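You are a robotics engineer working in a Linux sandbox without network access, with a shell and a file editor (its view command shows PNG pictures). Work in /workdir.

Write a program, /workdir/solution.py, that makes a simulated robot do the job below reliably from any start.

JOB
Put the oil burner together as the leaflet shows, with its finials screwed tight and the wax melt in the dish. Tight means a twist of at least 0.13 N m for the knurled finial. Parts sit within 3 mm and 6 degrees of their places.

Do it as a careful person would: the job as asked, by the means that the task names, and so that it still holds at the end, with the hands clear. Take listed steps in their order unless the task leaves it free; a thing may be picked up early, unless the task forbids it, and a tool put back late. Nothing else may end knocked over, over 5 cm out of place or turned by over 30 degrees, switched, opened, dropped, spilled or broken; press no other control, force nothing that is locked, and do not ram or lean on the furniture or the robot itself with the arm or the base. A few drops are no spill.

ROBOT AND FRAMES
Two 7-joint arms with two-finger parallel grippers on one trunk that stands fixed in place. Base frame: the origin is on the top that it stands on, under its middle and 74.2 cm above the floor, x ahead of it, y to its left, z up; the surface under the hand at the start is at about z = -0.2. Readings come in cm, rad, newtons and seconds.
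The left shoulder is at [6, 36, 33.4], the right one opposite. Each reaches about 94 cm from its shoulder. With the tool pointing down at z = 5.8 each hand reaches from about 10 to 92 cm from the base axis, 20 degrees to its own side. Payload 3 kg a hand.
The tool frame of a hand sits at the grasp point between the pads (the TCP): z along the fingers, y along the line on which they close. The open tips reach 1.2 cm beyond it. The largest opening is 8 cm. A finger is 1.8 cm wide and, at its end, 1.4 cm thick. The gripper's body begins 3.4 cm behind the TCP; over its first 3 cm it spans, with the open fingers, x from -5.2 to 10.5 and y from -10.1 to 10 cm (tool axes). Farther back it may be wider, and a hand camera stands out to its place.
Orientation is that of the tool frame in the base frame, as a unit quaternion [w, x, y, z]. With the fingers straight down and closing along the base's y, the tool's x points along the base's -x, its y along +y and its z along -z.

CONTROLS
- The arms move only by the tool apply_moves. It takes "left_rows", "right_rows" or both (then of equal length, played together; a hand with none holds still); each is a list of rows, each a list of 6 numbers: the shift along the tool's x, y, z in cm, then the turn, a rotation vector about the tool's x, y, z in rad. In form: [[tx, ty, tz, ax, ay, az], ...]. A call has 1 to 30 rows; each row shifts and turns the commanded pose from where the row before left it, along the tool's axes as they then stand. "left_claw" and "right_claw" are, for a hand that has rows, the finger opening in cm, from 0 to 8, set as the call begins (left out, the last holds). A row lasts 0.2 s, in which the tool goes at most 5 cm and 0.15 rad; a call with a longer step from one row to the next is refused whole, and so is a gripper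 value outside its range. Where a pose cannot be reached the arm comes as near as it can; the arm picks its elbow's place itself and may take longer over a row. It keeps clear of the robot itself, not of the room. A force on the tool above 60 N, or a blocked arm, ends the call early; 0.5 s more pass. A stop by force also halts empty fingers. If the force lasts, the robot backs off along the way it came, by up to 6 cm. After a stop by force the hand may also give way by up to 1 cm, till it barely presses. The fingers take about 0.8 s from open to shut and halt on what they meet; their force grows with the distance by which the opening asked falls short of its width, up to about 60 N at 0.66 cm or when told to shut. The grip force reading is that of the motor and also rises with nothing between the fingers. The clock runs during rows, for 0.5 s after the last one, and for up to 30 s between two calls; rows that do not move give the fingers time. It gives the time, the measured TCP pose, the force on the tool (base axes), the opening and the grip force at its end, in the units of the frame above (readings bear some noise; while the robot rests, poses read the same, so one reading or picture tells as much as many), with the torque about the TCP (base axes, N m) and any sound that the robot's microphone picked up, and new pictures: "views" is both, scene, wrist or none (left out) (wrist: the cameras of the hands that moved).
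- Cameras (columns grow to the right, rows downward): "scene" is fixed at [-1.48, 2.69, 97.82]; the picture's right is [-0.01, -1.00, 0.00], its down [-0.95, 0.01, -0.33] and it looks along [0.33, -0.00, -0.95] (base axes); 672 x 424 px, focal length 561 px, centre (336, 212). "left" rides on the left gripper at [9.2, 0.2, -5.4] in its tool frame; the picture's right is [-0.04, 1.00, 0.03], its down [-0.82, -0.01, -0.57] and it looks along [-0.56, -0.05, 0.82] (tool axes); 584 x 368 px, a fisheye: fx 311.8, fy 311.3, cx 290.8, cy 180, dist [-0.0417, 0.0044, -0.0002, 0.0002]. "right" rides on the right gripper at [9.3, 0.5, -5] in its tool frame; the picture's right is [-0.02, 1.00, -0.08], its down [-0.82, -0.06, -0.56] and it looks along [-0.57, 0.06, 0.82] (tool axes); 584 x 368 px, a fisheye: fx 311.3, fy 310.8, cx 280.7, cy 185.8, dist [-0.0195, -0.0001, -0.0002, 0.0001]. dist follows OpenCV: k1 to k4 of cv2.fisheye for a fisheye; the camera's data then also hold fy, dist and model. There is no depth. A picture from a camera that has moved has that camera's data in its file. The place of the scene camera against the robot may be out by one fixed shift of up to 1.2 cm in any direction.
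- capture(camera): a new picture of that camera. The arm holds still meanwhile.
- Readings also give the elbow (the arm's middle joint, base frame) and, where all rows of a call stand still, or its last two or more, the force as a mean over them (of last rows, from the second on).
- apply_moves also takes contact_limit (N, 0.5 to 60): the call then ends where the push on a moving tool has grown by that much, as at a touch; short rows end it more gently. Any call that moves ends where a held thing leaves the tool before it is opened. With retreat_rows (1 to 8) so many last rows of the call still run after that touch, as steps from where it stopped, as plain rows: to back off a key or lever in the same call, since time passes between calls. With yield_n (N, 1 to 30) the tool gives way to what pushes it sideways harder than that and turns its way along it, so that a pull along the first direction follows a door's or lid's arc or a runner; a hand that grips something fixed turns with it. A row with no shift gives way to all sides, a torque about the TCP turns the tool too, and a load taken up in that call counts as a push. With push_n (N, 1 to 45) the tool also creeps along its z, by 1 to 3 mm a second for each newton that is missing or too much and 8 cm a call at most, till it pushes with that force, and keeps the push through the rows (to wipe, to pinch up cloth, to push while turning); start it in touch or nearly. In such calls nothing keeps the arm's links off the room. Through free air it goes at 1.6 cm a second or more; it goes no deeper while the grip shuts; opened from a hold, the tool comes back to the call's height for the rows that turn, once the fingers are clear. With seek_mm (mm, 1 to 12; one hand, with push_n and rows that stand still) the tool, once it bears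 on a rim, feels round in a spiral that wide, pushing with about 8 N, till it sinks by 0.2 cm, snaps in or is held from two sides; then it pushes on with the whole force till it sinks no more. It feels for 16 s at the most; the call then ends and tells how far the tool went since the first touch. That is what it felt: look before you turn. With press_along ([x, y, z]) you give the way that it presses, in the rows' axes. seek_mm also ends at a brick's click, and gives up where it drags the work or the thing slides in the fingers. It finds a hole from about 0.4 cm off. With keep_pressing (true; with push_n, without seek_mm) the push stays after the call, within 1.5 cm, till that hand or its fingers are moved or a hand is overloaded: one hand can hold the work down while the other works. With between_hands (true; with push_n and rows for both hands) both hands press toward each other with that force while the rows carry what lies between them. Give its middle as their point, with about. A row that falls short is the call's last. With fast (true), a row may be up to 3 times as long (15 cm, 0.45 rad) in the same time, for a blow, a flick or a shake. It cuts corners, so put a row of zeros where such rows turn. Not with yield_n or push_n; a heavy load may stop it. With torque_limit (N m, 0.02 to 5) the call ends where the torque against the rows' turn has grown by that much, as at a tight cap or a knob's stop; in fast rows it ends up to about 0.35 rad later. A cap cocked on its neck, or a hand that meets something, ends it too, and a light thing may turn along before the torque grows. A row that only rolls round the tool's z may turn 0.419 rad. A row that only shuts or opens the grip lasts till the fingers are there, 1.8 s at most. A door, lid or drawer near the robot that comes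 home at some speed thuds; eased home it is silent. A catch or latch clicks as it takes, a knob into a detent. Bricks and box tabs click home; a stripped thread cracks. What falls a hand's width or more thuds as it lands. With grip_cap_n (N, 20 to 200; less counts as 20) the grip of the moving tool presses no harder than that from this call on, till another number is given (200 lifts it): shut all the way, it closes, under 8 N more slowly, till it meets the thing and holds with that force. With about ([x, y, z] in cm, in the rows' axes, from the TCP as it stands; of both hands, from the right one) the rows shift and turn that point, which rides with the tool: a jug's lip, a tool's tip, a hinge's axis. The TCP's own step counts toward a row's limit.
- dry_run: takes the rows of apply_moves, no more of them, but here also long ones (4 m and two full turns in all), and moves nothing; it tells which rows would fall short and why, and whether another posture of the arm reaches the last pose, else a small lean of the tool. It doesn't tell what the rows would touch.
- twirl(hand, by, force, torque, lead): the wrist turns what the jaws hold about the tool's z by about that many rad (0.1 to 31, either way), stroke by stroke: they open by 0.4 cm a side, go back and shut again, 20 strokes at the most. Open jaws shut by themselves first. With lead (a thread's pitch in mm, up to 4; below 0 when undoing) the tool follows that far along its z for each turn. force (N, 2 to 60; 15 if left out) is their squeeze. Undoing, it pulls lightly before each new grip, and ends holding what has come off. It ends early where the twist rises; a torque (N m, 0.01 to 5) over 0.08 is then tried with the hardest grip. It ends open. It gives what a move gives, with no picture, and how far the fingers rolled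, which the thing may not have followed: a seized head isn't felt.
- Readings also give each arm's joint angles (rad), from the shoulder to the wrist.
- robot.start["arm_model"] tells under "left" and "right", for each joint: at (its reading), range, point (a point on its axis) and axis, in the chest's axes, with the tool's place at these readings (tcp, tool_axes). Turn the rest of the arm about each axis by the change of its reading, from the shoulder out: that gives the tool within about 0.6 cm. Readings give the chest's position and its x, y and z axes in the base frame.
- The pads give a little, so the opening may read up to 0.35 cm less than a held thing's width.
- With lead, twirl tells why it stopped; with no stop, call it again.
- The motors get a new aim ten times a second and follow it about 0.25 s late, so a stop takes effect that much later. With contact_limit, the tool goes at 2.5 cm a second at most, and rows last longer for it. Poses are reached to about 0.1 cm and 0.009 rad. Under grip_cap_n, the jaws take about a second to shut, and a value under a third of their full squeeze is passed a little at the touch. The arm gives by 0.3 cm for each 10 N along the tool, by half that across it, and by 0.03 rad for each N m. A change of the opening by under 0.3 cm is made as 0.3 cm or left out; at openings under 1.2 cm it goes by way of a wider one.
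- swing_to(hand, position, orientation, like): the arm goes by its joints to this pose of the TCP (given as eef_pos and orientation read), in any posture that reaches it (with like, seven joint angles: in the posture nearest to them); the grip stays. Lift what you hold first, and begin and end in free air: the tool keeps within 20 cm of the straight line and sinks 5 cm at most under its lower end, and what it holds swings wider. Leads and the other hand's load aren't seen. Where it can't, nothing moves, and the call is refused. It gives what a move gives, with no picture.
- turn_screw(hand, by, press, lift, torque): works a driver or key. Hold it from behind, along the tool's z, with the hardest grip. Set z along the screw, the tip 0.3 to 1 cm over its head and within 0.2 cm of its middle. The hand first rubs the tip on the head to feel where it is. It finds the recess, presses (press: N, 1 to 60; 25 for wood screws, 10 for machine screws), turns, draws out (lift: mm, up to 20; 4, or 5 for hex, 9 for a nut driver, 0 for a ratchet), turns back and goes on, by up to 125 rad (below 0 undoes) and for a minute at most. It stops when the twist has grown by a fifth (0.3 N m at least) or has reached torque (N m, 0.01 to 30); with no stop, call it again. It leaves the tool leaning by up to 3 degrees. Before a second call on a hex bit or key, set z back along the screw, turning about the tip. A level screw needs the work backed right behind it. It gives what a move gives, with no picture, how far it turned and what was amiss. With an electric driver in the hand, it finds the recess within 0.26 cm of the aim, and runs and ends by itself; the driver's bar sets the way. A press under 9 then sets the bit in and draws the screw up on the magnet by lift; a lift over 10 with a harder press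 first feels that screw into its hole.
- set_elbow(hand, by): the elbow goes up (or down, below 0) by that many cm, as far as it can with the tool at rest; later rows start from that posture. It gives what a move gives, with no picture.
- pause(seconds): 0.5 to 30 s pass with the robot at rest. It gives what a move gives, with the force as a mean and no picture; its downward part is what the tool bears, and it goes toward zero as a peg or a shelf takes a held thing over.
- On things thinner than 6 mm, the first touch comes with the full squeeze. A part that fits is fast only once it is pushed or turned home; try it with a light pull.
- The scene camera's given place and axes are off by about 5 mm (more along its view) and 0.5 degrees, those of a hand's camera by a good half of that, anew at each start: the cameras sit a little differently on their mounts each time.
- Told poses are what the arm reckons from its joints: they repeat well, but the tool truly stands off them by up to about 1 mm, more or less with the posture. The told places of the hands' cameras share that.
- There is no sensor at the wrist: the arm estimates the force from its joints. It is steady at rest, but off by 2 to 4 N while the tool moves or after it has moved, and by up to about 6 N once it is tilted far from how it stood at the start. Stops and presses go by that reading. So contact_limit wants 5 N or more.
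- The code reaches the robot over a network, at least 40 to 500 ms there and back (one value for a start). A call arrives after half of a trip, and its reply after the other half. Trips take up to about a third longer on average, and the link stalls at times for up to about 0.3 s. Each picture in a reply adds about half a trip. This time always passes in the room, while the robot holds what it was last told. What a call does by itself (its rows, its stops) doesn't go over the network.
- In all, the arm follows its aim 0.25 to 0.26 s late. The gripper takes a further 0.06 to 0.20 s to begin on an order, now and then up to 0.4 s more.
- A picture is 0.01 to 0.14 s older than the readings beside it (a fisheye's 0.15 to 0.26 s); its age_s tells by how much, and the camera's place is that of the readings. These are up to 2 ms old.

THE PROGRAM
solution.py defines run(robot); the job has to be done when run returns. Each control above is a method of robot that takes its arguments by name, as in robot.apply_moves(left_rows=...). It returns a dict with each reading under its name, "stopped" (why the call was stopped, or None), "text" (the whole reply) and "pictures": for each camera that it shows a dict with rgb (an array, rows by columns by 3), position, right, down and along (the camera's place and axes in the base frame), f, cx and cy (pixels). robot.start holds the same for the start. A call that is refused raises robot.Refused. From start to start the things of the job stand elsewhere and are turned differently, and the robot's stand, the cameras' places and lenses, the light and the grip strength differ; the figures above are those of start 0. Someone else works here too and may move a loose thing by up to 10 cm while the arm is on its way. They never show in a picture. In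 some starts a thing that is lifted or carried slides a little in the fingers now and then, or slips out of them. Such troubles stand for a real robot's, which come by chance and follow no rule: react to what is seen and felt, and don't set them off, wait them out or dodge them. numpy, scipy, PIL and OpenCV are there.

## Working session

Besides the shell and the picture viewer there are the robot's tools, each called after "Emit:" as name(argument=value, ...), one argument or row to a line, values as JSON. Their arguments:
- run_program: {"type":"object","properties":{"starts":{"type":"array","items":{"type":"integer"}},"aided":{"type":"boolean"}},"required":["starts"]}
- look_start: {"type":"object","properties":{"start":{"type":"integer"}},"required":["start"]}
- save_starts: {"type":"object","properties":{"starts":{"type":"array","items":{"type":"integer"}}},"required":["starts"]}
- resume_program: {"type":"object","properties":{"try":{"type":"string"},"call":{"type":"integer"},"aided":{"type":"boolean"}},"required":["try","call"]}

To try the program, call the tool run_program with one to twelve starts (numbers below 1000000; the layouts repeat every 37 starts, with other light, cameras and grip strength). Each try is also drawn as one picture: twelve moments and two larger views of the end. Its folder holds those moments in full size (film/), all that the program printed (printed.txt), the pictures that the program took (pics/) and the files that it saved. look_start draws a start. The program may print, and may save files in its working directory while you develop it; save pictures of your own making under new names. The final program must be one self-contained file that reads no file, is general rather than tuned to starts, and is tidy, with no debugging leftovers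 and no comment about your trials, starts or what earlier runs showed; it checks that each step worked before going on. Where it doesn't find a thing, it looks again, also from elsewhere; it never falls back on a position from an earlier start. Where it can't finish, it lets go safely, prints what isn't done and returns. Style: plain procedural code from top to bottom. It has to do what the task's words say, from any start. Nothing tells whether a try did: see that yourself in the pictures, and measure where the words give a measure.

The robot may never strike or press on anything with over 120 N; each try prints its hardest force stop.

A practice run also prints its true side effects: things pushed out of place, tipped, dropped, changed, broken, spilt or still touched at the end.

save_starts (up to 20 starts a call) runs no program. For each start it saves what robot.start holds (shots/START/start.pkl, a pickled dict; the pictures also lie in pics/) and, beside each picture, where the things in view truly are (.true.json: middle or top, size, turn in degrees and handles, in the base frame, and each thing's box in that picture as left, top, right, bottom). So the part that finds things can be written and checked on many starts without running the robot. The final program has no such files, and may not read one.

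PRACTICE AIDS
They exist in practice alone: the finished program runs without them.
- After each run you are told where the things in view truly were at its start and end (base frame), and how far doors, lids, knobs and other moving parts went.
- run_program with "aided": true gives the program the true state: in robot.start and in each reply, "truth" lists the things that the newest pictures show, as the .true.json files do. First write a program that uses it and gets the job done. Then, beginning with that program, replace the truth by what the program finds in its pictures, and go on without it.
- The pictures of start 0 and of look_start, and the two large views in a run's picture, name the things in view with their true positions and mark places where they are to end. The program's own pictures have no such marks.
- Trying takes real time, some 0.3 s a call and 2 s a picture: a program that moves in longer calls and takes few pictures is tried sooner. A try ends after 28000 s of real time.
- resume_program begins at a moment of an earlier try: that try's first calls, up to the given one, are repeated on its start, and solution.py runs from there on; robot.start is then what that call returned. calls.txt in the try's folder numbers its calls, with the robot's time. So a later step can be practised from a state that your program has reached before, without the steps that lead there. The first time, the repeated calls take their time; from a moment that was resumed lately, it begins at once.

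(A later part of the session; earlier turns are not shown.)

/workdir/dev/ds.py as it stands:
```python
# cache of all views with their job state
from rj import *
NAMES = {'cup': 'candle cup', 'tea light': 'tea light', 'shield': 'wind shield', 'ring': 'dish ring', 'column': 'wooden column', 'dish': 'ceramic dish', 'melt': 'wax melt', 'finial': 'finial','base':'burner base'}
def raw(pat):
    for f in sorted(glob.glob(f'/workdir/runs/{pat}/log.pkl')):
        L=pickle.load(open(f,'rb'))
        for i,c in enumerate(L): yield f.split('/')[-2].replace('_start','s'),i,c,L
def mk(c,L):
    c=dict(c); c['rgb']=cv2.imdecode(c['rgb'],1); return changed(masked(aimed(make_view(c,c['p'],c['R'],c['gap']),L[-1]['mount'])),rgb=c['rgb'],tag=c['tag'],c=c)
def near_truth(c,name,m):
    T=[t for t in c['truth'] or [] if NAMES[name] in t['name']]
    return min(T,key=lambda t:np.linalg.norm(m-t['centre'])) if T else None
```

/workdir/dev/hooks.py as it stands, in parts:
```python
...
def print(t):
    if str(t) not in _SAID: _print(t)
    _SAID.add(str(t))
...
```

```bash
cd /workdir/dev; cat > moved.py <<'E'
# things that moved without being held
from ds import *
cur=None
for run,i,c,L in raw(sys.argv[1]):
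    if run!=cur: cur=run; last={}; touched=set()
    for t in c['truth'] or []:
        n=t['name']; m=np.array(t['centre'])
        if c['held'] and NAMES[c['held']['name']] in n and np.linalg.norm(m-c['p'])<6: touched.add(n); last.pop(n,None); continue
        if n in last and np.linalg.norm(m-last[n][1])>(.55 if n in touched else .25): print(run,last[n][0],'->',i,c['tag'],round(c['clock']),n,last[n][1],m-last[n][1],t['tilt'])
        last[n]=(i,m)
E
python3 moved.py '024_*' | sed 's/\([ \[-]\)0\./\1./g; s/  */ /g' | cut -c1-130
```

```text
024s1 0 -> 0 survey 12 wooden column [23.2 4.5 3.4] [.6 6.5 . ] 0
024s1 0 -> 0 survey 12 wooden column [23.8 11. 3.4] [-.4 5.3 . ] 0
024s1 0 -> 0 survey 12 knurled finial [ 41.6 -31.2 .9] [-5.5 14.4 . ] 0
024s1 0 -> 0 survey 12 knurled finial [ 36.1 -16.8 .9] [ -3.4 -26.4 -.8] 0
024s1 0 -> 1 survey 16 wooden column [23.4 16.3 3.4] [ -.2 -11.8 . ] 0
024s1 1 -> 1 survey 16 wooden column [23.2 4.5 3.4] [.6 6.5 . ] 0
024s1 1 -> 1 survey 16 wooden column [23.8 11. 3.4] [-.4 5.3 . ] 0
024s1 0 -> 1 survey 16 knurled finial [ 32.7 -43.2 .1] [ 8.9 12. .8] 0
024s1 1 -> 1 survey 16 knurled finial [ 41.6 -31.2 .9] [-5.5 14.4 . ] 0
024s1 1 -> 1 survey 16 knurled finial [ 36.1 -16.8 .9] [ -3.4 -26.4 -.8] 0
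024s1 1 -> 2 survey 18 wooden column [23.4 16.3 3.4] [ -.2 -11.8 . ] 0
024s1 2 -> 2 survey 18 wooden column [23.2 4.5 3.4] [.6 6.5 . ] 0
024s1 2 -> 2 survey 18 wooden column [23.8 11. 3.4] [-.4 5.3 . ] 0
024s1 1 -> 2 survey 18 knurled finial [ 32.7 -43.2 .1] [ 8.9 12. .8] 0
024s1 2 -> 2 survey 18 knurled finial [ 41.6 -31.2 .9] [-5.5 14.4 . ] 0
024s1 2 -> 2 survey 18 knurled finial [ 36.1 -16.8 .9] [ -3.4 -26.4 -.8] 0
024s1 2 -> 3 survey 21 wooden column [23.4 16.3 3.4] [ -.2 -11.8 . ] 0
024s1 3 -> 3 survey 21 wooden column [23.2 4.5 3.4] [.6 6.5 . ] 0
024s1 3 -> 3 survey 21 wooden column [23.8 11. 3.4] [-.4 5.3 . ] 0
024s1 2 -> 3 survey 21 knurled finial [ 32.7 -43.2 .1] [ 8.9 12. .8] 0
024s1 3 -> 3 survey 21 knurled finial [ 41.6 -31.2 .9] [-5.5 14.4 . ] 0
024s1 3 -> 3 survey 21 knurled finial [ 36.1 -16.8 .9] [ -3.4 -26.4 -.8] 0
024s1 3 -> 4 survey 24 wooden column [23.4 16.3 3.4] [ -.2 -11.8 . ] 0
024s1 4 -> 4 survey 24 wooden column [23.2 4.5 3.4] [.6 6.5 . ] 0
024s1 4 -> 4 survey 24 wooden column [23.8 11. 3.4] [-.4 5.3 . ] 0
024s1 3 -> 4 survey 24 knurled finial [ 32.7 -43.2 .1] [ 8.9 12. .8] 0
024s1 4 -> 4 survey 24 knurled finial [ 41.6 -31.2 .9] [-5.5 14.4 . ] 0
024s1 4 -> 4 survey 24 knurled finial [ 36.1 -16.8 .9] [ -3.4 -26.4 -.8] 0
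024s1 4 -> 5 survey 27 wooden column [23.4 16.3 3.4] [ -.2 -11.8 . ] 0
024s1 5 -> 5 survey 27 wooden column [23.2 4.5 3.4] [.6 6.5 . ] 0
024s1 5 -> 5 survey 27 wooden column [23.8 11. 3.4] [-.4 5.3 . ] 0
024s1 4 -> 5 survey 27 knurled finial [ 32.7 -43.2 .1] [ 8.9 12. .8] 0
024s1 5 -> 5 survey 27 knurled finial [ 41.6 -31.2 .9] [-5.5 14.4 . ] 0
024s1 5 -> 5 survey 27 knurled finial [ 36.1 -16.8 .9] [ -3.4 -26.4 -.8] 0
024s1 5 -> 6 find_base 40 wooden column [23.4 16.3 3.4] [ -.2 -11.8 . ] 0
024s1 6 -> 6 find_base 40 wooden column [23.2 4.5 3.4] [.6 6.5 . ] 0
024s1 6 -> 6 find_base 40 wooden column [23.8 11. 3.4] [-.4 5.3 . ] 0
024s1 5 -> 6 find_base 40 knurled finial [ 32.7 -43.2 .1] [ 8.9 12. .8] 0
024s1 6 -> 6 find_base 40 knurled finial [ 41.6 -31.2 .9] [-5.5 14.4 . ] 0
024s1 6 -> 6 find_base 40 knurled finial [ 36.1 -16.8 .9] [ -3.4 -26.4 -.8] 0
024s1 6 -> 7 find_base 44 wooden column [23.4 16.3 3.4] [ -.2 -11.8 . ] 0
024s1 7 -> 7 find_base 44 wooden column [23.2 4.5 3.4] [.6 6.5 . ] 0
024s1 7 -> 7 find_base 44 wooden column [23.8 11. 3.4] [-.4 5.3 . ] 0
024s1 6 -> 7 find_base 44 knurled finial [ 32.7 -43.2 .1] [ 8.9 12. .8] 0
024s1 7 -> 7 find_base 44 knurled finial [ 41.6 -31.2 .9] [-5.5 14.4 . ] 0
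024s1 7 -> 7 find_base 44 knurled finial [ 36.1 -16.8 .9] [ -3.4 -26.4 -.8] 0
024s1 7 -> 8 find_base 47 wooden column [23.4 16.3 3.4] [ -.2 -11.8 . ] 0
024s1 8 -> 8 find_base 47 wooden column [23.2 4.5 3.4] [.6 6.5 . ] 0
024s1 8 -> 8 find_base 47 wooden column [23.8 11. 3.4] [-.4 5.3 . ] 0
024s1 7 -> 8 find_base 47 knurled finial [ 32.7 -43.2 .1] [ 8.9 12. .8] 0
024s1 8 -> 8 find_base 47 knurled finial [ 41.6 -31.2 .9] [-5.5 14.4 . ] 0
024s1 8 -> 8 find_base 47 knurled finial [ 36.1 -16.8 .9] [ -3.4 -26.4 -.8] 0
024s1 8 -> 9 find_base 51 wooden column [23.4 16.3 3.4] [ -.2 -11.8 . ] 0
024s1 9 -> 9 find_base 51 wooden column [23.2 4.5 3.4] [.6 6.5 . ] 0
024s1 9 -> 9 find_base 51 wooden column [23.8 11. 3.4] [-.4 5.3 . ] 0
024s1 8 -> 9 find_base 51 knurled finial [ 32.7 -43.2 .1] [ 8.9 12. .8] 0
024s1 9 -> 9 find_base 51 knurled finial [ 41.6 -31.2 .9] [-5.5 14.4 . ] 0
024s1 9 -> 9 find_base 51 knurled finial [ 36.1 -16.8 .9] [ -3.4 -26.4 -.8] 0
024s1 9 -> 10 find_base 61 wooden column [23.4 16.3 3.4] [ -.2 -11.8 . ] 0
024s1 10 -> 10 find_base 61 wooden column [23.2 4.5 3.4] [.6 6.5 . ] 0
024s1 10 -> 10 find_base 61 wooden column [23.8 11. 3.4] [-.4 5.3 . ] 0
024s1 9 -> 10 find_base 61 knurled finial [ 32.7 -43.2 .1] [ 8.9 12. .8] 0
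024s1 10 -> 10 find_base 61 knurled finial [ 41.6 -31.2 .9] [-5.5 14.4 . ] 0
024s1 10 -> 10 find_base 61 knurled finial [ 36.1 -16.8 .9] [ -3.4 -26.4 -.8] 0
024s1 10 -> 11 close_in 78 wooden column [23.4 16.3 3.4] [ -.2 -11.8 . ] 0
024s1 11 -> 11 close_in 78 wooden column [23.2 4.5 3.4] [.6 6.5 . ] 0
024s1 11 -> 11 close_in 78 wooden column [23.8 11. 3.4] [-.4 5.3 . ] 0
024s1 10 -> 11 close_in 78 knurled finial [ 32.7 -43.2 .1] [ 8.9 12. .8] 0
024s1 11 -> 11 close_in 78 knurled finial [ 41.6 -31.2 .9] [-5.5 14.4 . ] 0
024s1 11 -> 11 close_in 78 knurled finial [ 36.1 -16.8 .9] [ -3.4 -26.4 -.8] 0
024s1 11 -> 12 close_in 81 wooden column [23.4 16.3 3.4] [ -.2 -11.8 . ] 0
024s1 12 -> 12 close_in 81 wooden column [23.2 4.5 3.4] [.6 6.5 . ] 0
024s1 12 -> 12 close_in 81 wooden column [23.8 11. 3.4] [-.4 5.3 . ] 0
024s1 11 -> 12 close_in 81 knurled finial [ 32.7 -43.2 .1] [ 8.9 12. .8] 0
024s1 12 -> 12 close_in 81 knurled finial [ 41.6 -31.2 .9] [-5.5 14.4 . ] 0
024s1 12 -> 12 close_in 81 knurled finial [ 36.1 -16.8 .9] [ -3.4 -26.4 -.8] 0
024s1 12 -> 13 check_grip 96 wooden column [23.4 16.3 3.4] [ -.2 -11.8 . ] 0
024s1 13 -> 13 check_grip 96 wooden column [23.2 4.5 3.4] [.6 6.5 . ] 0
024s1 13 -> 13 check_grip 96 wooden column [23.8 11. 3.4] [-.4 5.3 . ] 0
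024s1 12 -> 13 check_grip 96 knurled finial [ 32.7 -43.2 .1] [ 8.9 12. .8] 0
024s1 13 -> 13 check_grip 96 knurled finial [ 41.6 -31.2 .9] [-5.5 14.4 . ] 0
024s1 13 -> 13 check_grip 96 knurled finial [ 36.1 -16.8 .9] [ -3.4 -26.4 -.8] 0
024s1 13 -> 14 close_in 110 wooden column [23.4 16.3 3.4] [ -.2 -11.8 . ] 0
024s1 14 -> 14 close_in 110 wooden column [23.2 4.5 3.4] [.6 6.5 . ] 0
024s1 14 -> 14 close_in 110 wooden column [23.8 11. 3.4] [-.4 5.3 . ] 0
024s1 13 -> 14 close_in 110 knurled finial [ 32.7 -43.2 .1] [ 8.9 12. .8] 0
024s1 14 -> 14 close_in 110 knurled finial [ 41.6 -31.2 .9] [-5.5 14.4 . ] 0
024s1 14 -> 14 close_in 110 knurled finial [ 36.1 -16.8 .9] [ -3.4 -26.4 -.8] 0
024s1 14 -> 15 close_in 116 wooden column [23.4 16.3 3.4] [ -.2 -11.8 . ] 0
024s1 15 -> 15 close_in 116 wooden column [23.2 4.5 3.4] [.6 6.5 . ] 0
024s1 15 -> 15 close_in 116 wooden column [23.8 11. 3.4] [-.4 5.3 . ] 0
024s1 14 -> 15 close_in 116 knurled finial [ 32.7 -43.2 .1] [ 8.9 12. .8] 0
024s1 15 -> 15 close_in 116 knurled finial [ 41.6 -31.2 .9] [-5.5 14.4 . ] 0
024s1 15 -> 15 close_in 116 knurled finial [ 36.1 -16.8 .9] [ -3.4 -26.4 -.8] 0
024s1 15 -> 16 check_grip 130 wooden column [23.4 16.3 3.4] [ -.2 -11.8 . ] 0
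024s1 16 -> 16 check_grip 130 wooden column [23.2 4.5 3.4] [.6 6.5 . ] 0
024s1 16 -> 16 check_grip 130 wooden column [23.8 11. 3.4] [-.4 5.3 . ] 0
024s1 15 -> 16 check_grip 130 knurled finial [ 32.7 -43.2 .1] [ 8.9 12. .8] 0
024s1 16 -> 16 check_grip 130 knurled finial [ 41.6 -31.2 .9] [-5.5 14.4 . ] 0
024s1 16 -> 16 check_grip 130 knurled finial [ 36.1 -16.8 .9] [ -3.4 -26.4 -.8] 0
024s1 16 -> 17 check_grip 136 wooden column [23.4 16.3 3.4] [ -.2 -11.8 . ] 0
024s1 17 -> 17 check_grip 136 wooden column [23.2 4.5 3.4] [.6 6.5 . ] 0
024s1 17 -> 17 check_grip 136 wooden column [23.8 11. 3.4] [-.4 5.3 . ] 0
024s1 16 -> 17 check_grip 136 knurled finial [ 32.7 -43.2 .1] [ 8.9 12. .8] 0
024s1 17 -> 17 check_grip 136 knurled finial [ 41.6 -31.2 .9] [-5.5 14.4 . ] 0
024s1 17 -> 17 check_grip 136 knurled finial [ 36.1 -16.8 .9] [ -3.4 -26.4 -.8] 0
024s1 17 -> 18 see_seat 144 wooden column [23.4 16.3 3.4] [ -.2 -11.8 . ] 0
024s1 18 -> 18 see_seat 144 wooden column [23.2 4.5 3.4] [.6 6.5 . ] 0
024s1 18 -> 18 see_seat 144 wooden column [23.8 11. 3.4] [-.4 5.3 . ] 0
024s1 17 -> 18 see_seat 144 knurled finial [ 32.7 -43.2 .1] [ 8.9 12. .8] 0
024s1 18 -> 18 see_seat 144 knurled finial [ 41.6 -31.2 .9] [-5.5 14.4 . ] 0
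024s1 18 -> 18 see_seat 144 knurled finial [ 36.1 -16.8 .9] [ -3.4 -26.4 -.8] 0
024s1 18 -> 19 close_in 156 glass wind shield [ 31.9 -28.2 2.5] [-4. 7.7 . ] 0
024s1 18 -> 19 close_in 156 wooden column [23.4 16.3 3.4] [ -.2 -11.8 . ] 0
024s1 19 -> 19 close_in 156 wooden column [23.2 4.5 3.4] [.6 6.5 . ] 0
024s1 19 -> 19 close_in 156 wooden column [23.8 11. 3.4] [-.4 5.3 . ] 0
024s1 18 -> 19 close_in 156 knurled finial [ 32.7 -43.2 .1] [ 8.9 12. .8] 0
024s1 19 -> 19 close_in 156 knurled finial [ 41.6 -31.2 .9] [-5.5 14.4 . ] 0
024s1 19 -> 19 close_in 156 knurled finial [ 36.1 -16.8 .9] [ -3.4 -26.4 -.8] 0
024s1 19 -> 20 close_in 159 wooden column [23.4 16.3 3.4] [ -.2 -11.8 . ] 0
024s1 20 -> 20 close_in 159 wooden column [23.2 4.5 3.4] [.6 6.5 . ] 0
024s1 20 -> 20 close_in 159 wooden column [23.8 11. 3.4] [-.4 5.3 . ] 0
024s1 19 -> 20 close_in 159 knurled finial [ 32.7 -43.2 .1] [ 8.9 12. .8] 0
024s1 20 -> 20 close_in 159 knurled finial [ 41.6 -31.2 .9] [-5.5 14.4 . ] 0
024s1 20 -> 20 close_in 159 knurled finial [ 36.1 -16.8 .9] [ -3.4 -26.4 -.8] 0
024s1 20 -> 21 check_grip 174 wooden column [23.4 16.3 3.4] [ -.2 -11.8 . ] 0
024s1 21 -> 21 check_grip 174 wooden column [23.2 4.5 3.4] [.6 6.5 . ] 0
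024s1 21 -> 21 check_grip 174 wooden column [23.8 11. 3.4] [-.4 5.3 . ] 0
024s1 20 -> 21 check_grip 174 knurled finial [ 32.7 -43.2 .1] [ 8.9 12. .8] 0
024s1 21 -> 21 check_grip 174 knurled finial [ 41.6 -31.2 .9] [-5.5 14.4 . ] 0
024s1 21 -> 21 check_grip 174 knurled finial [ 36.1 -16.8 .9] [ -3.4 -26.4 -.8] 0
024s1 21 -> 22 close_in 192 wooden column [23.4 16.3 3.4] [ -.2 -11.8 . ] 0
024s1 22 -> 22 close_in 192 wooden column [23.2 4.5 3.4] [.6 6.5 . ] 0
024s1 22 -> 22 close_in 192 wooden column [23.8 11. 3.4] [-.4 5.3 . ] 0
024s1 21 -> 22 close_in 192 knurled finial [ 32.7 -43.2 .1] [ 8.9 12. .8] 0
024s1 22 -> 22 close_in 192 knurled finial [ 41.6 -31.2 .9] [-5.5 14.4 . ] 0
024s1 22 -> 22 close_in 192 knurled finial [ 36.1 -16.8 .9] [ -3.4 -26.4 -.8] 0
024s1 22 -> 23 close_in 195 wooden column [23.4 16.3 3.4] [ -.2 -11.8 . ] 0
024s1 23 -> 23 close_in 195 wooden column [23.2 4.5 3.4] [.6 6.5 . ] 0
024s1 23 -> 23 close_in 195 wooden column [23.8 11. 3.4] [-.4 5.3 . ] 0
024s1 22 -> 23 close_in 195 knurled finial [ 32.7 -43.2 .1] [ 8.9 12. .8] 0
024s1 23 -> 23 close_in 195 knurled finial [ 41.6 -31.2 .9] [-5.5 14.4 . ] 0
024s1 23 -> 23 close_in 195 knurled finial [ 36.1 -16.8 .9] [ -3.4 -26.4 -.8] 0
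024s1 23 -> 24 check_grip 209 wooden column [23.4 16.3 3.4] [ -.2 -11.8 . ] 0
024s1 24 -> 24 check_grip 209 wooden column [23.2 4.5 3.4] [.6 6.5 . ] 0
024s1 24 -> 24 check_grip 209 wooden column [23.8 11. 3.4] [-.4 5.3 . ] 0
024s1 23 -> 24 check_grip 209 knurled finial [ 32.7 -43.2 .1] [ 8.9 12. .8] 0
024s1 24 -> 24 check_grip 209 knurled finial [ 41.6 -31.2 .9] [-5.5 14.4 . ] 0
024s1 24 -> 24 check_grip 209 knurled finial [ 36.1 -16.8 .9] [ -3.4 -26.4 -.8] 0
024s1 24 -> 25 check_grip 215 wooden column [23.4 16.3 3.4] [ -.2 -11.8 . ] 0
024s1 25 -> 25 check_grip 215 wooden column [23.2 4.5 3.4] [.6 6.5 . ] 0
024s1 25 -> 25 check_grip 215 wooden column [23.8 11. 3.4] [-.4 5.3 . ] 0
024s1 24 -> 25 check_grip 215 knurled finial [ 32.7 -43.2 .1] [ 8.9 12. .8] 0
024s1 25 -> 25 check_grip 215 knurled finial [ 41.6 -31.2 .9] [-5.5 14.4 . ] 0
024s1 25 -> 25 check_grip 215 knurled finial [ 36.1 -16.8 .9] [ -3.4 -26.4 -.8] 0
024s1 25 -> 26 see_seat 224 wooden column [23.4 16.3 3.4] [ -.2 -11.8 . ] 0
024s1 26 -> 26 see_seat 224 wooden column [23.2 4.5 3.4] [.6 6.5 . ] 0
024s1 26 -> 26 see_seat 224 wooden column [23.8 11. 3.4] [-.4 5.3 . ] 0
024s1 25 -> 26 see_seat 224 knurled finial [ 32.7 -43.2 .1] [ 8.9 12. .8] 0
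024s1 26 -> 26 see_seat 224 knurled finial [ 41.6 -31.2 .9] [-5.5 14.4 . ] 0
024s1 26 -> 26 see_seat 224 knurled finial [ 36.1 -16.8 .9] [ -3.4 -26.4 -.8] 0
024s1 26 -> 27 close_in 228 wooden column [23.4 16.3 3.4] [ -.2 -11.8 . ] 0
024s1 27 -> 27 close_in 228 wooden column [23.2 4.5 3.4] [.6 6.5 . ] 0
024s1 27 -> 27 close_in 228 wooden column [23.8 11. 3.4] [-.4 5.3 . ] 0
024s1 26 -> 27 close_in 228 knurled finial [ 32.7 -43.2 .1] [ 8.9 12. .8] 0
024s1 27 -> 27 close_in 228 knurled finial [ 41.6 -31.2 .9] [-5.5 14.4 . ] 0
024s1 27 -> 27 close_in 228 knurled finial [ 36.1 -16.8 .9] [ -3.4 -26.4 -.8] 0
024s1 27 -> 28 close_in 232 wooden column [23.4 16.3 3.4] [ -.2 -11.8 . ] 0
024s1 28 -> 28 close_in 232 wooden column [23.2 4.5 3.4] [.6 6.5 . ] 0
024s1 28 -> 28 close_in 232 wooden column [23.8 11. 3.4] [-.4 5.3 . ] 0
024s1 27 -> 28 close_in 232 knurled finial [ 32.7 -43.2 .1] [ 8.9 12. .8] 0
024s1 28 -> 28 close_in 232 knurled finial [ 41.6 -31.2 .9] [-5.5 14.4 . ] 0
024s1 28 -> 28 close_in 232 knurled finial [ 36.1 -16.8 .9] [ -3.4 -26.4 -.8] 0
024s1 28 -> 29 check_grip 246 wooden column [23.4 16.3 3.4] [ -.2 -11.8 . ] 0
024s1 29 -> 29 check_grip 246 wooden column [23.2 4.5 3.4] [.6 6.5 . ] 0
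024s1 29 -> 29 check_grip 246 wooden column [23.8 11. 3.4] [-.4 5.3 . ] 0
024s1 28 -> 29 check_grip 246 knurled finial [ 32.7 -43.2 .1] [ 8.9 12. .8] 0
024s1 29 -> 29 check_grip 246 knurled finial [ 41.6 -31.2 .9] [-5.5 14.4 . ] 0
024s1 29 -> 29 check_grip 246 knurled finial [ 36.1 -16.8 .9] [ -3.4 -26.4 -.8] 0
024s1 29 -> 30 check_grip 253 wooden column [23.4 16.3 3.4] [ -.2 -11.8 . ] 0
024s1 30 -> 30 check_grip 253 wooden column [23.2 4.5 3.4] [.6 6.5 . ] 0
024s1 30 -> 30 check_grip 253 wooden column [23.8 11. 3.4] [-.4 5.3 . ] 0
024s1 29 -> 30 check_grip 253 knurled finial [ 32.7 -43.2 .1] [ 8.9 12. .8] 0
024s1 30 -> 30 check_grip 253 knurled finial [ 41.6 -31.2 .9] [-5.5 14.4 . ] 0
024s1 30 -> 30 check_grip 253 knurled finial [ 36.1 -16.8 .9] [ -3.4 -26.4 -.8] 0
024s1 30 -> 31 see_seat 264 wooden column [23.4 16.3 3.4] [ -.2 -11.8 . ] 0
024s1 31 -> 31 see_seat 264 wooden column [23.2 4.5 3.4] [.6 6.5 . ] 0
024s1 31 -> 31 see_seat 264 wooden column [23.8 11. 3.4] [-.4 5.3 . ] 0
024s1 30 -> 31 see_seat 264 knurled finial [ 32.7 -43.2 .1] [ 8.9 12. .8] 0
024s1 31 -> 31 see_seat 264 knurled finial [ 41.6 -31.2 .9] [-5.5 14.4 . ] 0
024s1 31 -> 31 see_seat 264 knurled finial [ 36.1 -16.8 .9] [ -3.4 -26.4 -.8] 0
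024s1 31 -> 32 close_in 277 wooden column [23.4 16.3 3.4] [ -.2 -11.8 . ] 0
024s1 32 -> 32 close_in 277 wooden column [23.2 4.5 3.4] [.6 6.5 . ] 0
024s1 32 -> 32 close_in 277 wooden column [23.8 11. 3.4] [-.4 5.3 . ] 0
024s1 31 -> 32 close_in 277 knurled finial [ 32.7 -43.2 .1] [ 8.9 12. .8] 0
024s1 32 -> 32 close_in 277 knurled finial [ 41.6 -31.2 .9] [-5.5 14.4 . ] 0
024s1 32 -> 32 close_in 277 knurled finial [ 36.1 -16.8 .9] [ -3.4 -26.4 -.8] 0
024s1 32 -> 33 close_in 282 wooden column [23.4 16.3 3.4] [ -.2 -11.8 . ] 0
024s1 33 -> 33 close_in 282 wooden column [23.2 4.5 3.4] [.6 6.5 . ] 0
024s1 33 -> 33 close_in 282 wooden column [23.8 11. 3.4] [-.4 5.3 . ] 0
024s1 32 -> 33 close_in 282 knurled finial [ 32.7 -43.2 .1] [ 8.9 12. .8] 0
024s1 33 -> 33 close_in 282 knurled finial [ 41.6 -31.2 .9] [-5.5 14.4 . ] 0
< truncated lines 203-7029 >
... ] 0
024s9 49 -> 49 close_in 397 knurled finial [41.8 -1.1 1.7] [-17.5 -39.2 -.9] 0
024s9 49 -> 49 close_in 397 knurled finial [ 24.3 -40.3 .8] [14.4 6.3 .9] 0
024s9 49 -> 50 close_in 400 wooden column [28.2 -7.5 5.9] [.6 8. . ] 0
024s9 50 -> 50 close_in 400 wooden column [28.8 .5 5.9] [ 6.7 -4.5 . ] 0
024s9 50 -> 50 close_in 400 wooden column [35.5 -4. 5.9] [-7.3 -3.5 . ] 0
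024s9 49 -> 50 close_in 400 knurled finial [ 38.7 -34. 1.7] [ 3.1 32.9 . ] 0
024s9 50 -> 50 close_in 400 knurled finial [41.8 -1.1 1.7] [-17.5 -39.2 -.9] 0
024s9 50 -> 50 close_in 400 knurled finial [ 24.3 -40.3 .8] [14.4 6.3 .9] 0
024s9 50 -> 51 close_in 414 wooden column [28.2 -7.5 5.9] [.6 8. . ] 0
024s9 51 -> 51 close_in 414 wooden column [28.8 .5 5.9] [ 6.7 -4.5 . ] 0
024s9 51 -> 51 close_in 414 wooden column [35.5 -4. 5.9] [-7.3 -3.5 . ] 0
024s9 50 -> 51 close_in 414 knurled finial [ 38.7 -34. 1.7] [ 3.1 32.9 . ] 0
024s9 51 -> 51 close_in 414 knurled finial [41.8 -1.1 1.7] [-17.5 -39.2 -.9] 0
024s9 51 -> 51 close_in 414 knurled finial [ 24.3 -40.3 .8] [14.4 6.3 .9] 0
024s9 51 -> 52 close_in 417 wooden column [28.2 -7.5 5.9] [.6 8. . ] 0
024s9 52 -> 52 close_in 417 wooden column [28.8 .5 5.9] [ 6.7 -4.5 . ] 0
024s9 52 -> 52 close_in 417 wooden column [35.5 -4. 5.9] [-7.3 -3.5 . ] 0
024s9 51 -> 52 close_in 417 knurled finial [ 38.7 -34. 1.7] [ 3.1 32.9 . ] 0
024s9 52 -> 52 close_in 417 knurled finial [41.8 -1.1 1.7] [-17.5 -39.2 -.9] 0
024s9 52 -> 52 close_in 417 knurled finial [ 24.3 -40.3 .8] [14.4 6.3 .9] 0
024s9 52 -> 53 check_grip 428 wooden column [28.2 -7.5 5.9] [.6 8. . ] 0
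024s9 53 -> 53 check_grip 428 wooden column [28.8 .5 5.9] [ 6.7 -4.5 . ] 0
024s9 53 -> 53 check_grip 428 wooden column [35.5 -4. 5.9] [-7.3 -3.5 . ] 0
024s9 52 -> 53 check_grip 428 knurled finial [ 38.7 -34. 1.7] [ 3.1 32.9 . ] 0
024s9 53 -> 53 check_grip 428 knurled finial [41.8 -1.1 1.7] [-17.5 -39.2 -.9] 0
024s9 53 -> 53 check_grip 428 knurled finial [ 24.3 -40.3 .8] [14.4 6.3 .9] 0
024s9 53 -> 54 see_seat 441 wooden column [28.2 -7.5 5.9] [.5 8. . ] 0
024s9 54 -> 54 see_seat 441 wooden column [28.7 .5 5.9] [ 6.7 -4.5 . ] 0
024s9 54 -> 54 see_seat 441 wooden column [35.4 -4. 5.9] [-7.3 -3.5 . ] 0
024s9 53 -> 54 see_seat 441 knurled finial [ 38.7 -34. 1.7] [ 3.1 32.9 . ] 0
024s9 54 -> 54 see_seat 441 knurled finial [41.8 -1.1 1.7] [-17.5 -39.2 -.9] 0
024s9 54 -> 54 see_seat 441 knurled finial [ 24.3 -40.3 .8] [14.4 6.3 .9] 0
024s9 54 -> 55 close_in 448 wooden column [28.1 -7.5 5.9] [.6 8. . ] 0
024s9 55 -> 55 close_in 448 wooden column [28.7 .5 5.9] [ 6.7 -4.5 . ] 0
024s9 55 -> 55 close_in 448 wooden column [35.4 -4. 5.9] [-7.3 -3.5 . ] 0
024s9 54 -> 55 close_in 448 knurled finial [ 38.7 -34. 1.7] [ 3.1 32.9 . ] 0
024s9 55 -> 55 close_in 448 knurled finial [41.8 -1.1 1.7] [-17.5 -39.2 -.9] 0
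024s9 55 -> 55 close_in 448 knurled finial [ 24.3 -40.3 .8] [14.4 6.3 .9] 0
024s9 55 -> 56 close_in 452 wooden column [28.1 -7.5 5.9] [.6 8. . ] 0
024s9 56 -> 56 close_in 452 wooden column [28.7 .5 5.9] [ 6.7 -4.5 . ] 0
024s9 56 -> 56 close_in 452 wooden column [35.4 -4. 5.9] [-7.3 -3.5 . ] 0
024s9 55 -> 56 close_in 452 knurled finial [ 38.7 -34. 1.7] [ 3.1 32.9 . ] 0
024s9 56 -> 56 close_in 452 knurled finial [41.8 -1.1 1.7] [-17.5 -39.2 -.9] 0
024s9 56 -> 56 close_in 452 knurled finial [ 24.3 -40.3 .8] [14.4 6.3 .9] 0
024s9 56 -> 57 check_grip 466 wooden column [28.1 -7.5 5.9] [.6 8. . ] 0
024s9 57 -> 57 check_grip 466 wooden column [28.7 .5 5.9] [ 6.7 -4.5 . ] 0
024s9 57 -> 57 check_grip 466 wooden column [35.4 -4. 5.9] [-7.3 -3.5 . ] 0
024s9 57 -> 57 check_grip 466 knurled finial [ 24.3 -40.3 .8] [14.4 6.3 .9] 0
024s9 57 -> 58 see_seat 474 wooden column [28.1 -7.5 5.9] [.7 7.9 . ] 0
024s9 58 -> 58 see_seat 474 wooden column [28.8 .4 5.9] [ 6.6 -4.4 . ] 0
024s9 58 -> 58 see_seat 474 wooden column [35.4 -4. 5.9] [-7.2 -3.6 . ] 0
024s9 57 -> 58 see_seat 474 knurled finial [ 38.7 -34. 1.7] [-3.3 30. 9.9] 0
024s9 58 -> 58 see_seat 474 knurled finial [35.4 -4. 11.6] [-11.1 -36.3 -10.8] 0
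024s9 58 -> 58 see_seat 474 knurled finial [ 24.3 -40.3 .8] [14.4 6.3 .9] 0
024s9 58 -> 59 see_seat 592 wooden column [28.2 -7.6 5.9] [.6 8.1 . ] 0
024s9 59 -> 59 see_seat 592 wooden column [28.8 .5 5.9] [ 6.6 -4.5 . ] 0
024s9 59 -> 59 see_seat 592 wooden column [35.4 -4. 5.9] [-7.2 -3.5 . ] 0
024s9 58 -> 59 see_seat 592 knurled finial [ 38.7 -34. 1.7] [-3.3 29.9 9.4] 0
024s9 59 -> 59 see_seat 592 knurled finial [35.4 -4.1 11.1] [-11.1 -36.2 -10.3] 0
024s9 59 -> 59 see_seat 592 knurled finial [ 24.3 -40.3 .8] [14.3 6.3 .9] 0
024s9 59 -> 60 close_in 596 wooden column [28.2 -7.5 5.9] [.6 8. . ] 0
024s9 60 -> 60 close_in 596 wooden column [28.8 .5 5.9] [ 6.6 -4.5 . ] 0
024s9 60 -> 60 close_in 596 wooden column [35.4 -4. 5.9] [-7.2 -3.5 . ] 0
024s9 59 -> 60 close_in 596 knurled finial [ 38.6 -34. 1.7] [-3.2 29.9 9.4] 0
024s9 60 -> 60 close_in 596 knurled finial [35.4 -4.1 11.1] [-11.1 -36.2 -10.3] 0
024s9 60 -> 60 close_in 596 knurled finial [ 24.3 -40.3 .8] [14.3 6.3 .9] 0
024s9 60 -> 61 close_in 607 wooden column [28.2 -7.5 5.9] [.6 8. . ] 0
024s9 61 -> 61 close_in 607 wooden column [28.8 .5 5.9] [ 6.6 -4.5 . ] 0
024s9 61 -> 61 close_in 607 wooden column [35.4 -4. 5.9] [-7.2 -3.5 . ] 0
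024s9 60 -> 61 close_in 607 knurled finial [ 38.6 -34. 1.7] [-3.2 29.9 9.4] 0
024s9 61 -> 61 close_in 607 knurled finial [35.4 -4.1 11.1] [-11.1 -36.2 -10.3] 0
024s9 61 -> 61 close_in 607 knurled finial [ 24.3 -40.3 .8] [14.7 15. .9] 0
024s9 61 -> 62 close_in 610 wooden column [28.2 -7.5 5.9] [.6 8. . ] 0
024s9 62 -> 62 close_in 610 wooden column [28.8 .5 5.9] [ 6.6 -4.5 . ] 0
024s9 62 -> 62 close_in 610 wooden column [35.4 -4. 5.9] [-7.2 -3.5 . ] 0
024s9 61 -> 62 close_in 610 knurled finial [ 39. -25.3 1.7] [-3.6 21.2 9.4] 0
024s9 62 -> 62 close_in 610 knurled finial [35.4 -4.1 11.1] [-11.1 -36.2 -10.3] 0
024s9 62 -> 62 close_in 610 knurled finial [ 24.3 -40.3 .8] [14.7 15. .9] 0
024s9 62 -> 63 close_in 612 wooden column [28.2 -7.5 5.9] [.6 8. . ] 0
024s9 63 -> 63 close_in 612 wooden column [28.8 .5 5.9] [ 6.6 -4.5 . ] 0
024s9 63 -> 63 close_in 612 wooden column [35.4 -4. 5.9] [-7.2 -3.5 . ] 0
024s9 62 -> 63 close_in 612 knurled finial [ 39. -25.3 1.7] [-3.6 21.2 9.4] 0
024s9 63 -> 63 close_in 612 knurled finial [35.4 -4.1 11.1] [-11.1 -36.2 -10.3] 0
024s9 63 -> 63 close_in 612 knurled finial [ 24.3 -40.3 .8] [14.7 15. .9] 0
024s9 63 -> 64 check_grip 628 wooden column [28.2 -7.5 5.9] [.6 8. . ] 0
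024s9 64 -> 64 check_grip 628 wooden column [28.8 .5 5.9] [ 6.6 -4.5 . ] 0
024s9 64 -> 64 check_grip 628 wooden column [35.4 -4. 5.9] [-7.2 -3.5 . ] 0
024s9 63 -> 64 check_grip 628 knurled finial [ 39. -25.3 1.7] [-3.6 21.2 9.4] 0
024s9 64 -> 64 check_grip 628 knurled finial [35.4 -4.1 11.1] [-11.1 -36.2 -10.3] 0
024s9 64 -> 65 see_seat 636 wooden column [28.2 -7.5 5.9] [.5 8. . ] 0
024s9 65 -> 65 see_seat 636 wooden column [28.7 .5 5.9] [ 6.6 -4.5 . ] 0
024s9 65 -> 65 see_seat 636 wooden column [35.3 -4. 5.9] [-7.1 -3.6 . ] 0
024s9 65 -> 65 see_seat 636 knurled finial [35.4 -4.1 11.1] [-11.1 -36.2 -10.3] 0
024s9 65 -> 65 see_seat 636 knurled finial [ 24.3 -40.3 .8] [ 4.4 40.7 10.8] 0
024s9 65 -> 66 see_seat 640 wooden column [28.2 -7.6 5.9] [.5 8.1 . ] 0
024s9 66 -> 66 see_seat 640 wooden column [28.7 .5 5.9] [ 6.6 -4.5 . ] 0
024s9 66 -> 66 see_seat 640 wooden column [35.3 -4. 5.9] [-7.1 -3.6 . ] 0
024s9 65 -> 66 see_seat 640 knurled finial [28.7 .4 11.6] [ 6.7 -4.5 -.5] 0
024s9 66 -> 66 see_seat 640 knurled finial [35.4 -4.1 11.1] [-11.1 -36.2 -10.3] 0
024s9 66 -> 66 see_seat 640 knurled finial [ 24.3 -40.3 .8] [ 4.4 40.7 10.8] 0
024s9 66 -> 67 see_seat 752 wooden column [28.2 -7.6 5.9] [.5 8.1 . ] 0
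024s9 67 -> 67 see_seat 752 wooden column [28.7 .5 5.9] [ 6.6 -4.5 . ] 0
024s9 67 -> 67 see_seat 752 wooden column [35.3 -4. 5.9] [-7.1 -3.6 . ] 0
024s9 66 -> 67 see_seat 752 knurled finial [28.7 .4 11.6] [ 6.7 -4.5 -.5] 0
024s9 67 -> 67 see_seat 752 knurled finial [35.4 -4.1 11.1] [-11.1 -36.2 -10.3] 0
024s9 67 -> 67 see_seat 752 knurled finial [ 24.3 -40.3 .8] [ 4.4 40.7 10.3] 0
024s9 67 -> 68 close_in 758 wooden column [28.2 -7.6 5.9] [.5 8.1 . ] 0
024s9 68 -> 68 close_in 758 wooden column [28.7 .5 5.9] [ 6.6 -4.5 . ] 0
024s9 68 -> 68 close_in 758 wooden column [35.3 -4. 5.9] [-7.1 -3.6 . ] 0
024s9 67 -> 68 close_in 758 knurled finial [28.7 .4 11.1] [ 6.7 -4.5 . ] 0
024s9 68 -> 68 close_in 758 knurled finial [35.4 -4.1 11.1] [-11.1 -36.2 -10.3] 0
024s9 68 -> 68 close_in 758 knurled finial [ 24.3 -40.3 .8] [ 4.4 40.7 10.3] 0
024s9 68 -> 69 close_in 760 wooden column [28.2 -7.6 5.9] [.5 8.1 . ] 0
024s9 69 -> 69 close_in 760 wooden column [28.7 .5 5.9] [ 6.6 -4.5 . ] 0
024s9 69 -> 69 close_in 760 wooden column [35.3 -4. 5.9] [-7.1 -3.6 . ] 0
024s9 68 -> 69 close_in 760 knurled finial [28.7 .4 11.1] [ 6.7 -4.5 . ] 0
024s9 69 -> 69 close_in 760 knurled finial [35.4 -4.1 11.1] [-11.1 -36.2 -10.3] 0
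024s9 69 -> 69 close_in 760 knurled finial [ 24.3 -40.3 .8] [ 4.4 40.7 10.3] 0
024s9 69 -> 70 check_grip 776 wooden column [28.2 -7.6 5.9] [.5 8.1 . ] 0
024s9 70 -> 70 check_grip 776 wooden column [28.7 .5 5.9] [ 6.6 -4.5 . ] 0
024s9 70 -> 70 check_grip 776 wooden column [35.3 -4. 5.9] [-7.1 -3.6 . ] 0
024s9 69 -> 70 check_grip 776 knurled finial [28.7 .4 11.1] [ 6.7 -4.5 . ] 0
024s9 70 -> 71 close_in 791 wooden column [28.2 -7.6 5.9] [.5 8.1 . ] 0
024s9 71 -> 71 close_in 791 wooden column [28.7 .5 5.9] [ 6.6 -4.5 . ] 0
024s9 71 -> 71 close_in 791 wooden column [35.3 -4. 5.9] [-7.1 -3.6 . ] 0
024s9 70 -> 71 close_in 791 knurled finial [28.7 .4 11.1] [ 6.7 -4.5 . ] 0
024s9 71 -> 71 close_in 791 knurled finial [35.4 -4.1 11.1] [ 7.2 -22. -9.4] 0
024s9 71 -> 71 close_in 791 knurled finial [ 42.6 -26.1 1.7] [-13.9 26.5 9.4] 0
024s9 71 -> 72 close_in 795 wooden column [28.2 -7.6 5.9] [.5 8.1 . ] 0
024s9 72 -> 72 close_in 795 wooden column [28.7 .5 5.9] [ 6.6 -4.5 . ] 0
024s9 72 -> 72 close_in 795 wooden column [35.3 -4. 5.9] [-7.1 -3.6 . ] 0
024s9 71 -> 72 close_in 795 knurled finial [28.7 .4 11.1] [ 6.7 -4.5 . ] 0
024s9 72 -> 72 close_in 795 knurled finial [35.4 -4.1 11.1] [ 7.2 -22. -9.4] 0
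024s9 72 -> 72 close_in 795 knurled finial [ 42.6 -26.1 1.7] [-13.9 26.5 9.4] 0
024s9 72 -> 73 check_grip 808 wooden column [28.2 -7.6 5.9] [.5 8.1 . ] 0
024s9 73 -> 73 check_grip 808 wooden column [28.7 .5 5.9] [ 6.6 -4.5 . ] 0
024s9 73 -> 73 check_grip 808 wooden column [35.3 -4. 5.9] [-7.1 -3.6 . ] 0
024s9 72 -> 73 check_grip 808 knurled finial [28.7 .4 11.1] [ 6.7 -4.5 . ] 0
024s9 73 -> 74 see_seat 817 wooden column [28.2 -7.6 5.9] [.5 8. . ] 0
024s9 74 -> 74 see_seat 817 wooden column [28.7 .4 5.9] [ 6.6 -4.4 . ] 0
024s9 74 -> 74 see_seat 817 wooden column [35.3 -4. 5.9] [-7.1 -3.6 . ] 0
024s9 73 -> 74 see_seat 817 knurled finial [28.7 .4 11.1] [ 6.7 -4.5 . ] 0
024s9 74 -> 74 see_seat 817 knurled finial [35.4 -4.1 11.1] [-7.3 -3.5 .5] 0
024s9 74 -> 74 see_seat 817 knurled finial [28.1 -7.6 11.6] [ .6 8. -.5] 0
024s9 74 -> 75 see_seat 919 wooden column [28.2 -7.6 5.9] [.5 8. . ] 0
024s9 75 -> 75 see_seat 919 wooden column [28.7 .4 5.9] [ 6.6 -4.5 . ] 0
024s9 75 -> 75 see_seat 919 wooden column [35.3 -4.1 5.9] [-7.1 -3.5 . ] 0
024s9 74 -> 75 see_seat 919 knurled finial [28.7 .4 11.1] [ 6.7 -4.5 . ] 0
024s9 75 -> 75 see_seat 919 knurled finial [35.4 -4.1 11.1] [-7.3 -3.6 . ] 0
024s9 75 -> 75 see_seat 919 knurled finial [28.1 -7.7 11.1] [.6 8.1 . ] 0
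024s9 75 -> 76 close_in 923 wooden column [28.2 -7.6 5.9] [.5 8. . ] 0
024s9 76 -> 76 close_in 923 wooden column [28.7 .4 5.9] [ 6.6 -4.5 . ] 0
024s9 76 -> 76 close_in 923 wooden column [35.3 -4.1 5.9] [-7.1 -3.5 . ] 0
024s9 75 -> 76 close_in 923 knurled finial [28.7 .4 11.1] [ 6.7 -4.5 . ] 0
024s9 76 -> 76 close_in 923 knurled finial [35.4 -4.1 11.1] [-7.3 -3.6 . ] 0
024s9 76 -> 76 close_in 923 knurled finial [28.1 -7.7 11.1] [.6 8.1 . ] 0
024s9 76 -> 77 close_in 927 wooden column [28.2 -7.6 5.9] [.5 8. . ] 0
024s9 77 -> 77 close_in 927 wooden column [28.7 .4 5.9] [ 6.6 -4.5 . ] 0
024s9 77 -> 77 close_in 927 wooden column [35.3 -4.1 5.9] [-7.1 -3.5 . ] 0
024s9 76 -> 77 close_in 927 knurled finial [28.7 .4 11.1] [ 6.7 -4.5 . ] 0
024s9 77 -> 77 close_in 927 knurled finial [35.4 -4.1 11.1] [-7.3 -3.6 . ] 0
024s9 77 -> 77 close_in 927 knurled finial [28.1 -7.7 11.1] [.6 8.1 . ] 0
024s9 77 -> 78 check_grip 942 wooden column [28.2 -7.6 5.9] [.5 8. . ] 0
024s9 78 -> 78 check_grip 942 wooden column [28.7 .4 5.9] [ 6.6 -4.5 . ] 0
024s9 78 -> 78 check_grip 942 wooden column [35.3 -4.1 5.9] [-7.1 -3.5 . ] 0
024s9 77 -> 78 check_grip 942 knurled finial [28.7 .4 11.1] [ 6.7 -4.5 . ] 0
024s9 78 -> 78 check_grip 942 knurled finial [35.4 -4.1 11.1] [-7.3 -3.6 . ] 0
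024s9 78 -> 78 check_grip 942 knurled finial [28.1 -7.7 11.1] [.6 8.1 . ] 0
024s9 78 -> 79 see_seat 953 wooden column [28.2 -7.6 5.9] [.5 8. . ] 0
024s9 79 -> 79 see_seat 953 wooden column [28.7 .4 5.9] [ 6.6 -4.5 . ] 0
024s9 79 -> 79 see_seat 953 wooden column [35.3 -4.1 5.9] [-7.1 -3.5 . ] 0
024s9 78 -> 79 see_seat 953 knurled finial [28.7 .4 11.1] [ 6.7 -4.5 . ] 0
024s9 79 -> 79 see_seat 953 knurled finial [35.4 -4.1 11.1] [-7.3 -3.6 . ] 0
024s9 79 -> 79 see_seat 953 knurled finial [28.1 -7.7 11.1] [.6 8.1 . ] 0
024s9 79 -> 80 close_in 969 wooden column [28.2 -7.6 5.9] [.5 8. . ] 0
024s9 80 -> 80 close_in 969 wooden column [28.7 .4 5.9] [ 6.6 -4.5 . ] 0
024s9 80 -> 80 close_in 969 wooden column [35.3 -4.1 5.9] [-7.1 -3.5 . ] 0
024s9 79 -> 80 close_in 969 knurled finial [28.7 .4 11.1] [ 6.7 -4.5 . ] 0
024s9 80 -> 80 close_in 969 knurled finial [35.4 -4.1 11.1] [-7.3 -3.6 . ] 0
024s9 80 -> 80 close_in 969 knurled finial [28.1 -7.7 11.1] [.6 8.1 . ] 0
024s9 80 -> 81 close_in 972 wooden column [28.2 -7.6 5.9] [.5 8. . ] 0
024s9 81 -> 81 close_in 972 wooden column [28.7 .4 5.9] [ 6.6 -4.5 . ] 0
024s9 81 -> 81 close_in 972 wooden column [35.3 -4.1 5.9] [-7.1 -3.5 . ] 0
024s9 80 -> 81 close_in 972 knurled finial [28.7 .4 11.1] [ 6.7 -4.5 . ] 0
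024s9 81 -> 81 close_in 972 knurled finial [35.4 -4.1 11.1] [-7.3 -3.6 . ] 0
024s9 81 -> 81 close_in 972 knurled finial [28.1 -7.7 11.1] [.6 8.1 . ] 0
024s9 81 -> 82 check_grip 989 wooden column [28.2 -7.6 5.9] [.5 8. . ] 0
024s9 82 -> 82 check_grip 989 wooden column [28.7 .4 5.9] [ 6.6 -4.5 . ] 0
024s9 82 -> 82 check_grip 989 wooden column [35.3 -4.1 5.9] [-7.1 -3.5 . ] 0
024s9 81 -> 82 check_grip 989 knurled finial [28.7 .4 11.1] [ 6.7 -4.5 . ] 0
024s9 82 -> 82 check_grip 989 knurled finial [35.4 -4.1 11.1] [-7.3 -3.6 . ] 0
024s9 82 -> 82 check_grip 989 knurled finial [28.1 -7.7 11.1] [.6 8.1 . ] 0
024s9 82 -> 83 see_seat 1000 wooden column [28.2 -7.6 5.9] [.5 8. . ] 0
024s9 83 -> 83 see_seat 1000 wooden column [28.7 .4 5.9] [ 6.6 -4.5 . ] 0
024s9 83 -> 83 see_seat 1000 wooden column [35.3 -4.1 5.9] [-7.1 -3.5 . ] 0
024s9 82 -> 83 see_seat 1000 knurled finial [28.7 .4 11.1] [ 6.7 -4.5 . ] 0
024s9 83 -> 83 see_seat 1000 knurled finial [35.4 -4.1 11.1] [-7.3 -3.6 . ] 0
024s9 83 -> 83 see_seat 1000 knurled finial [28.1 -7.7 11.1] [.6 8.1 . ] 0
```

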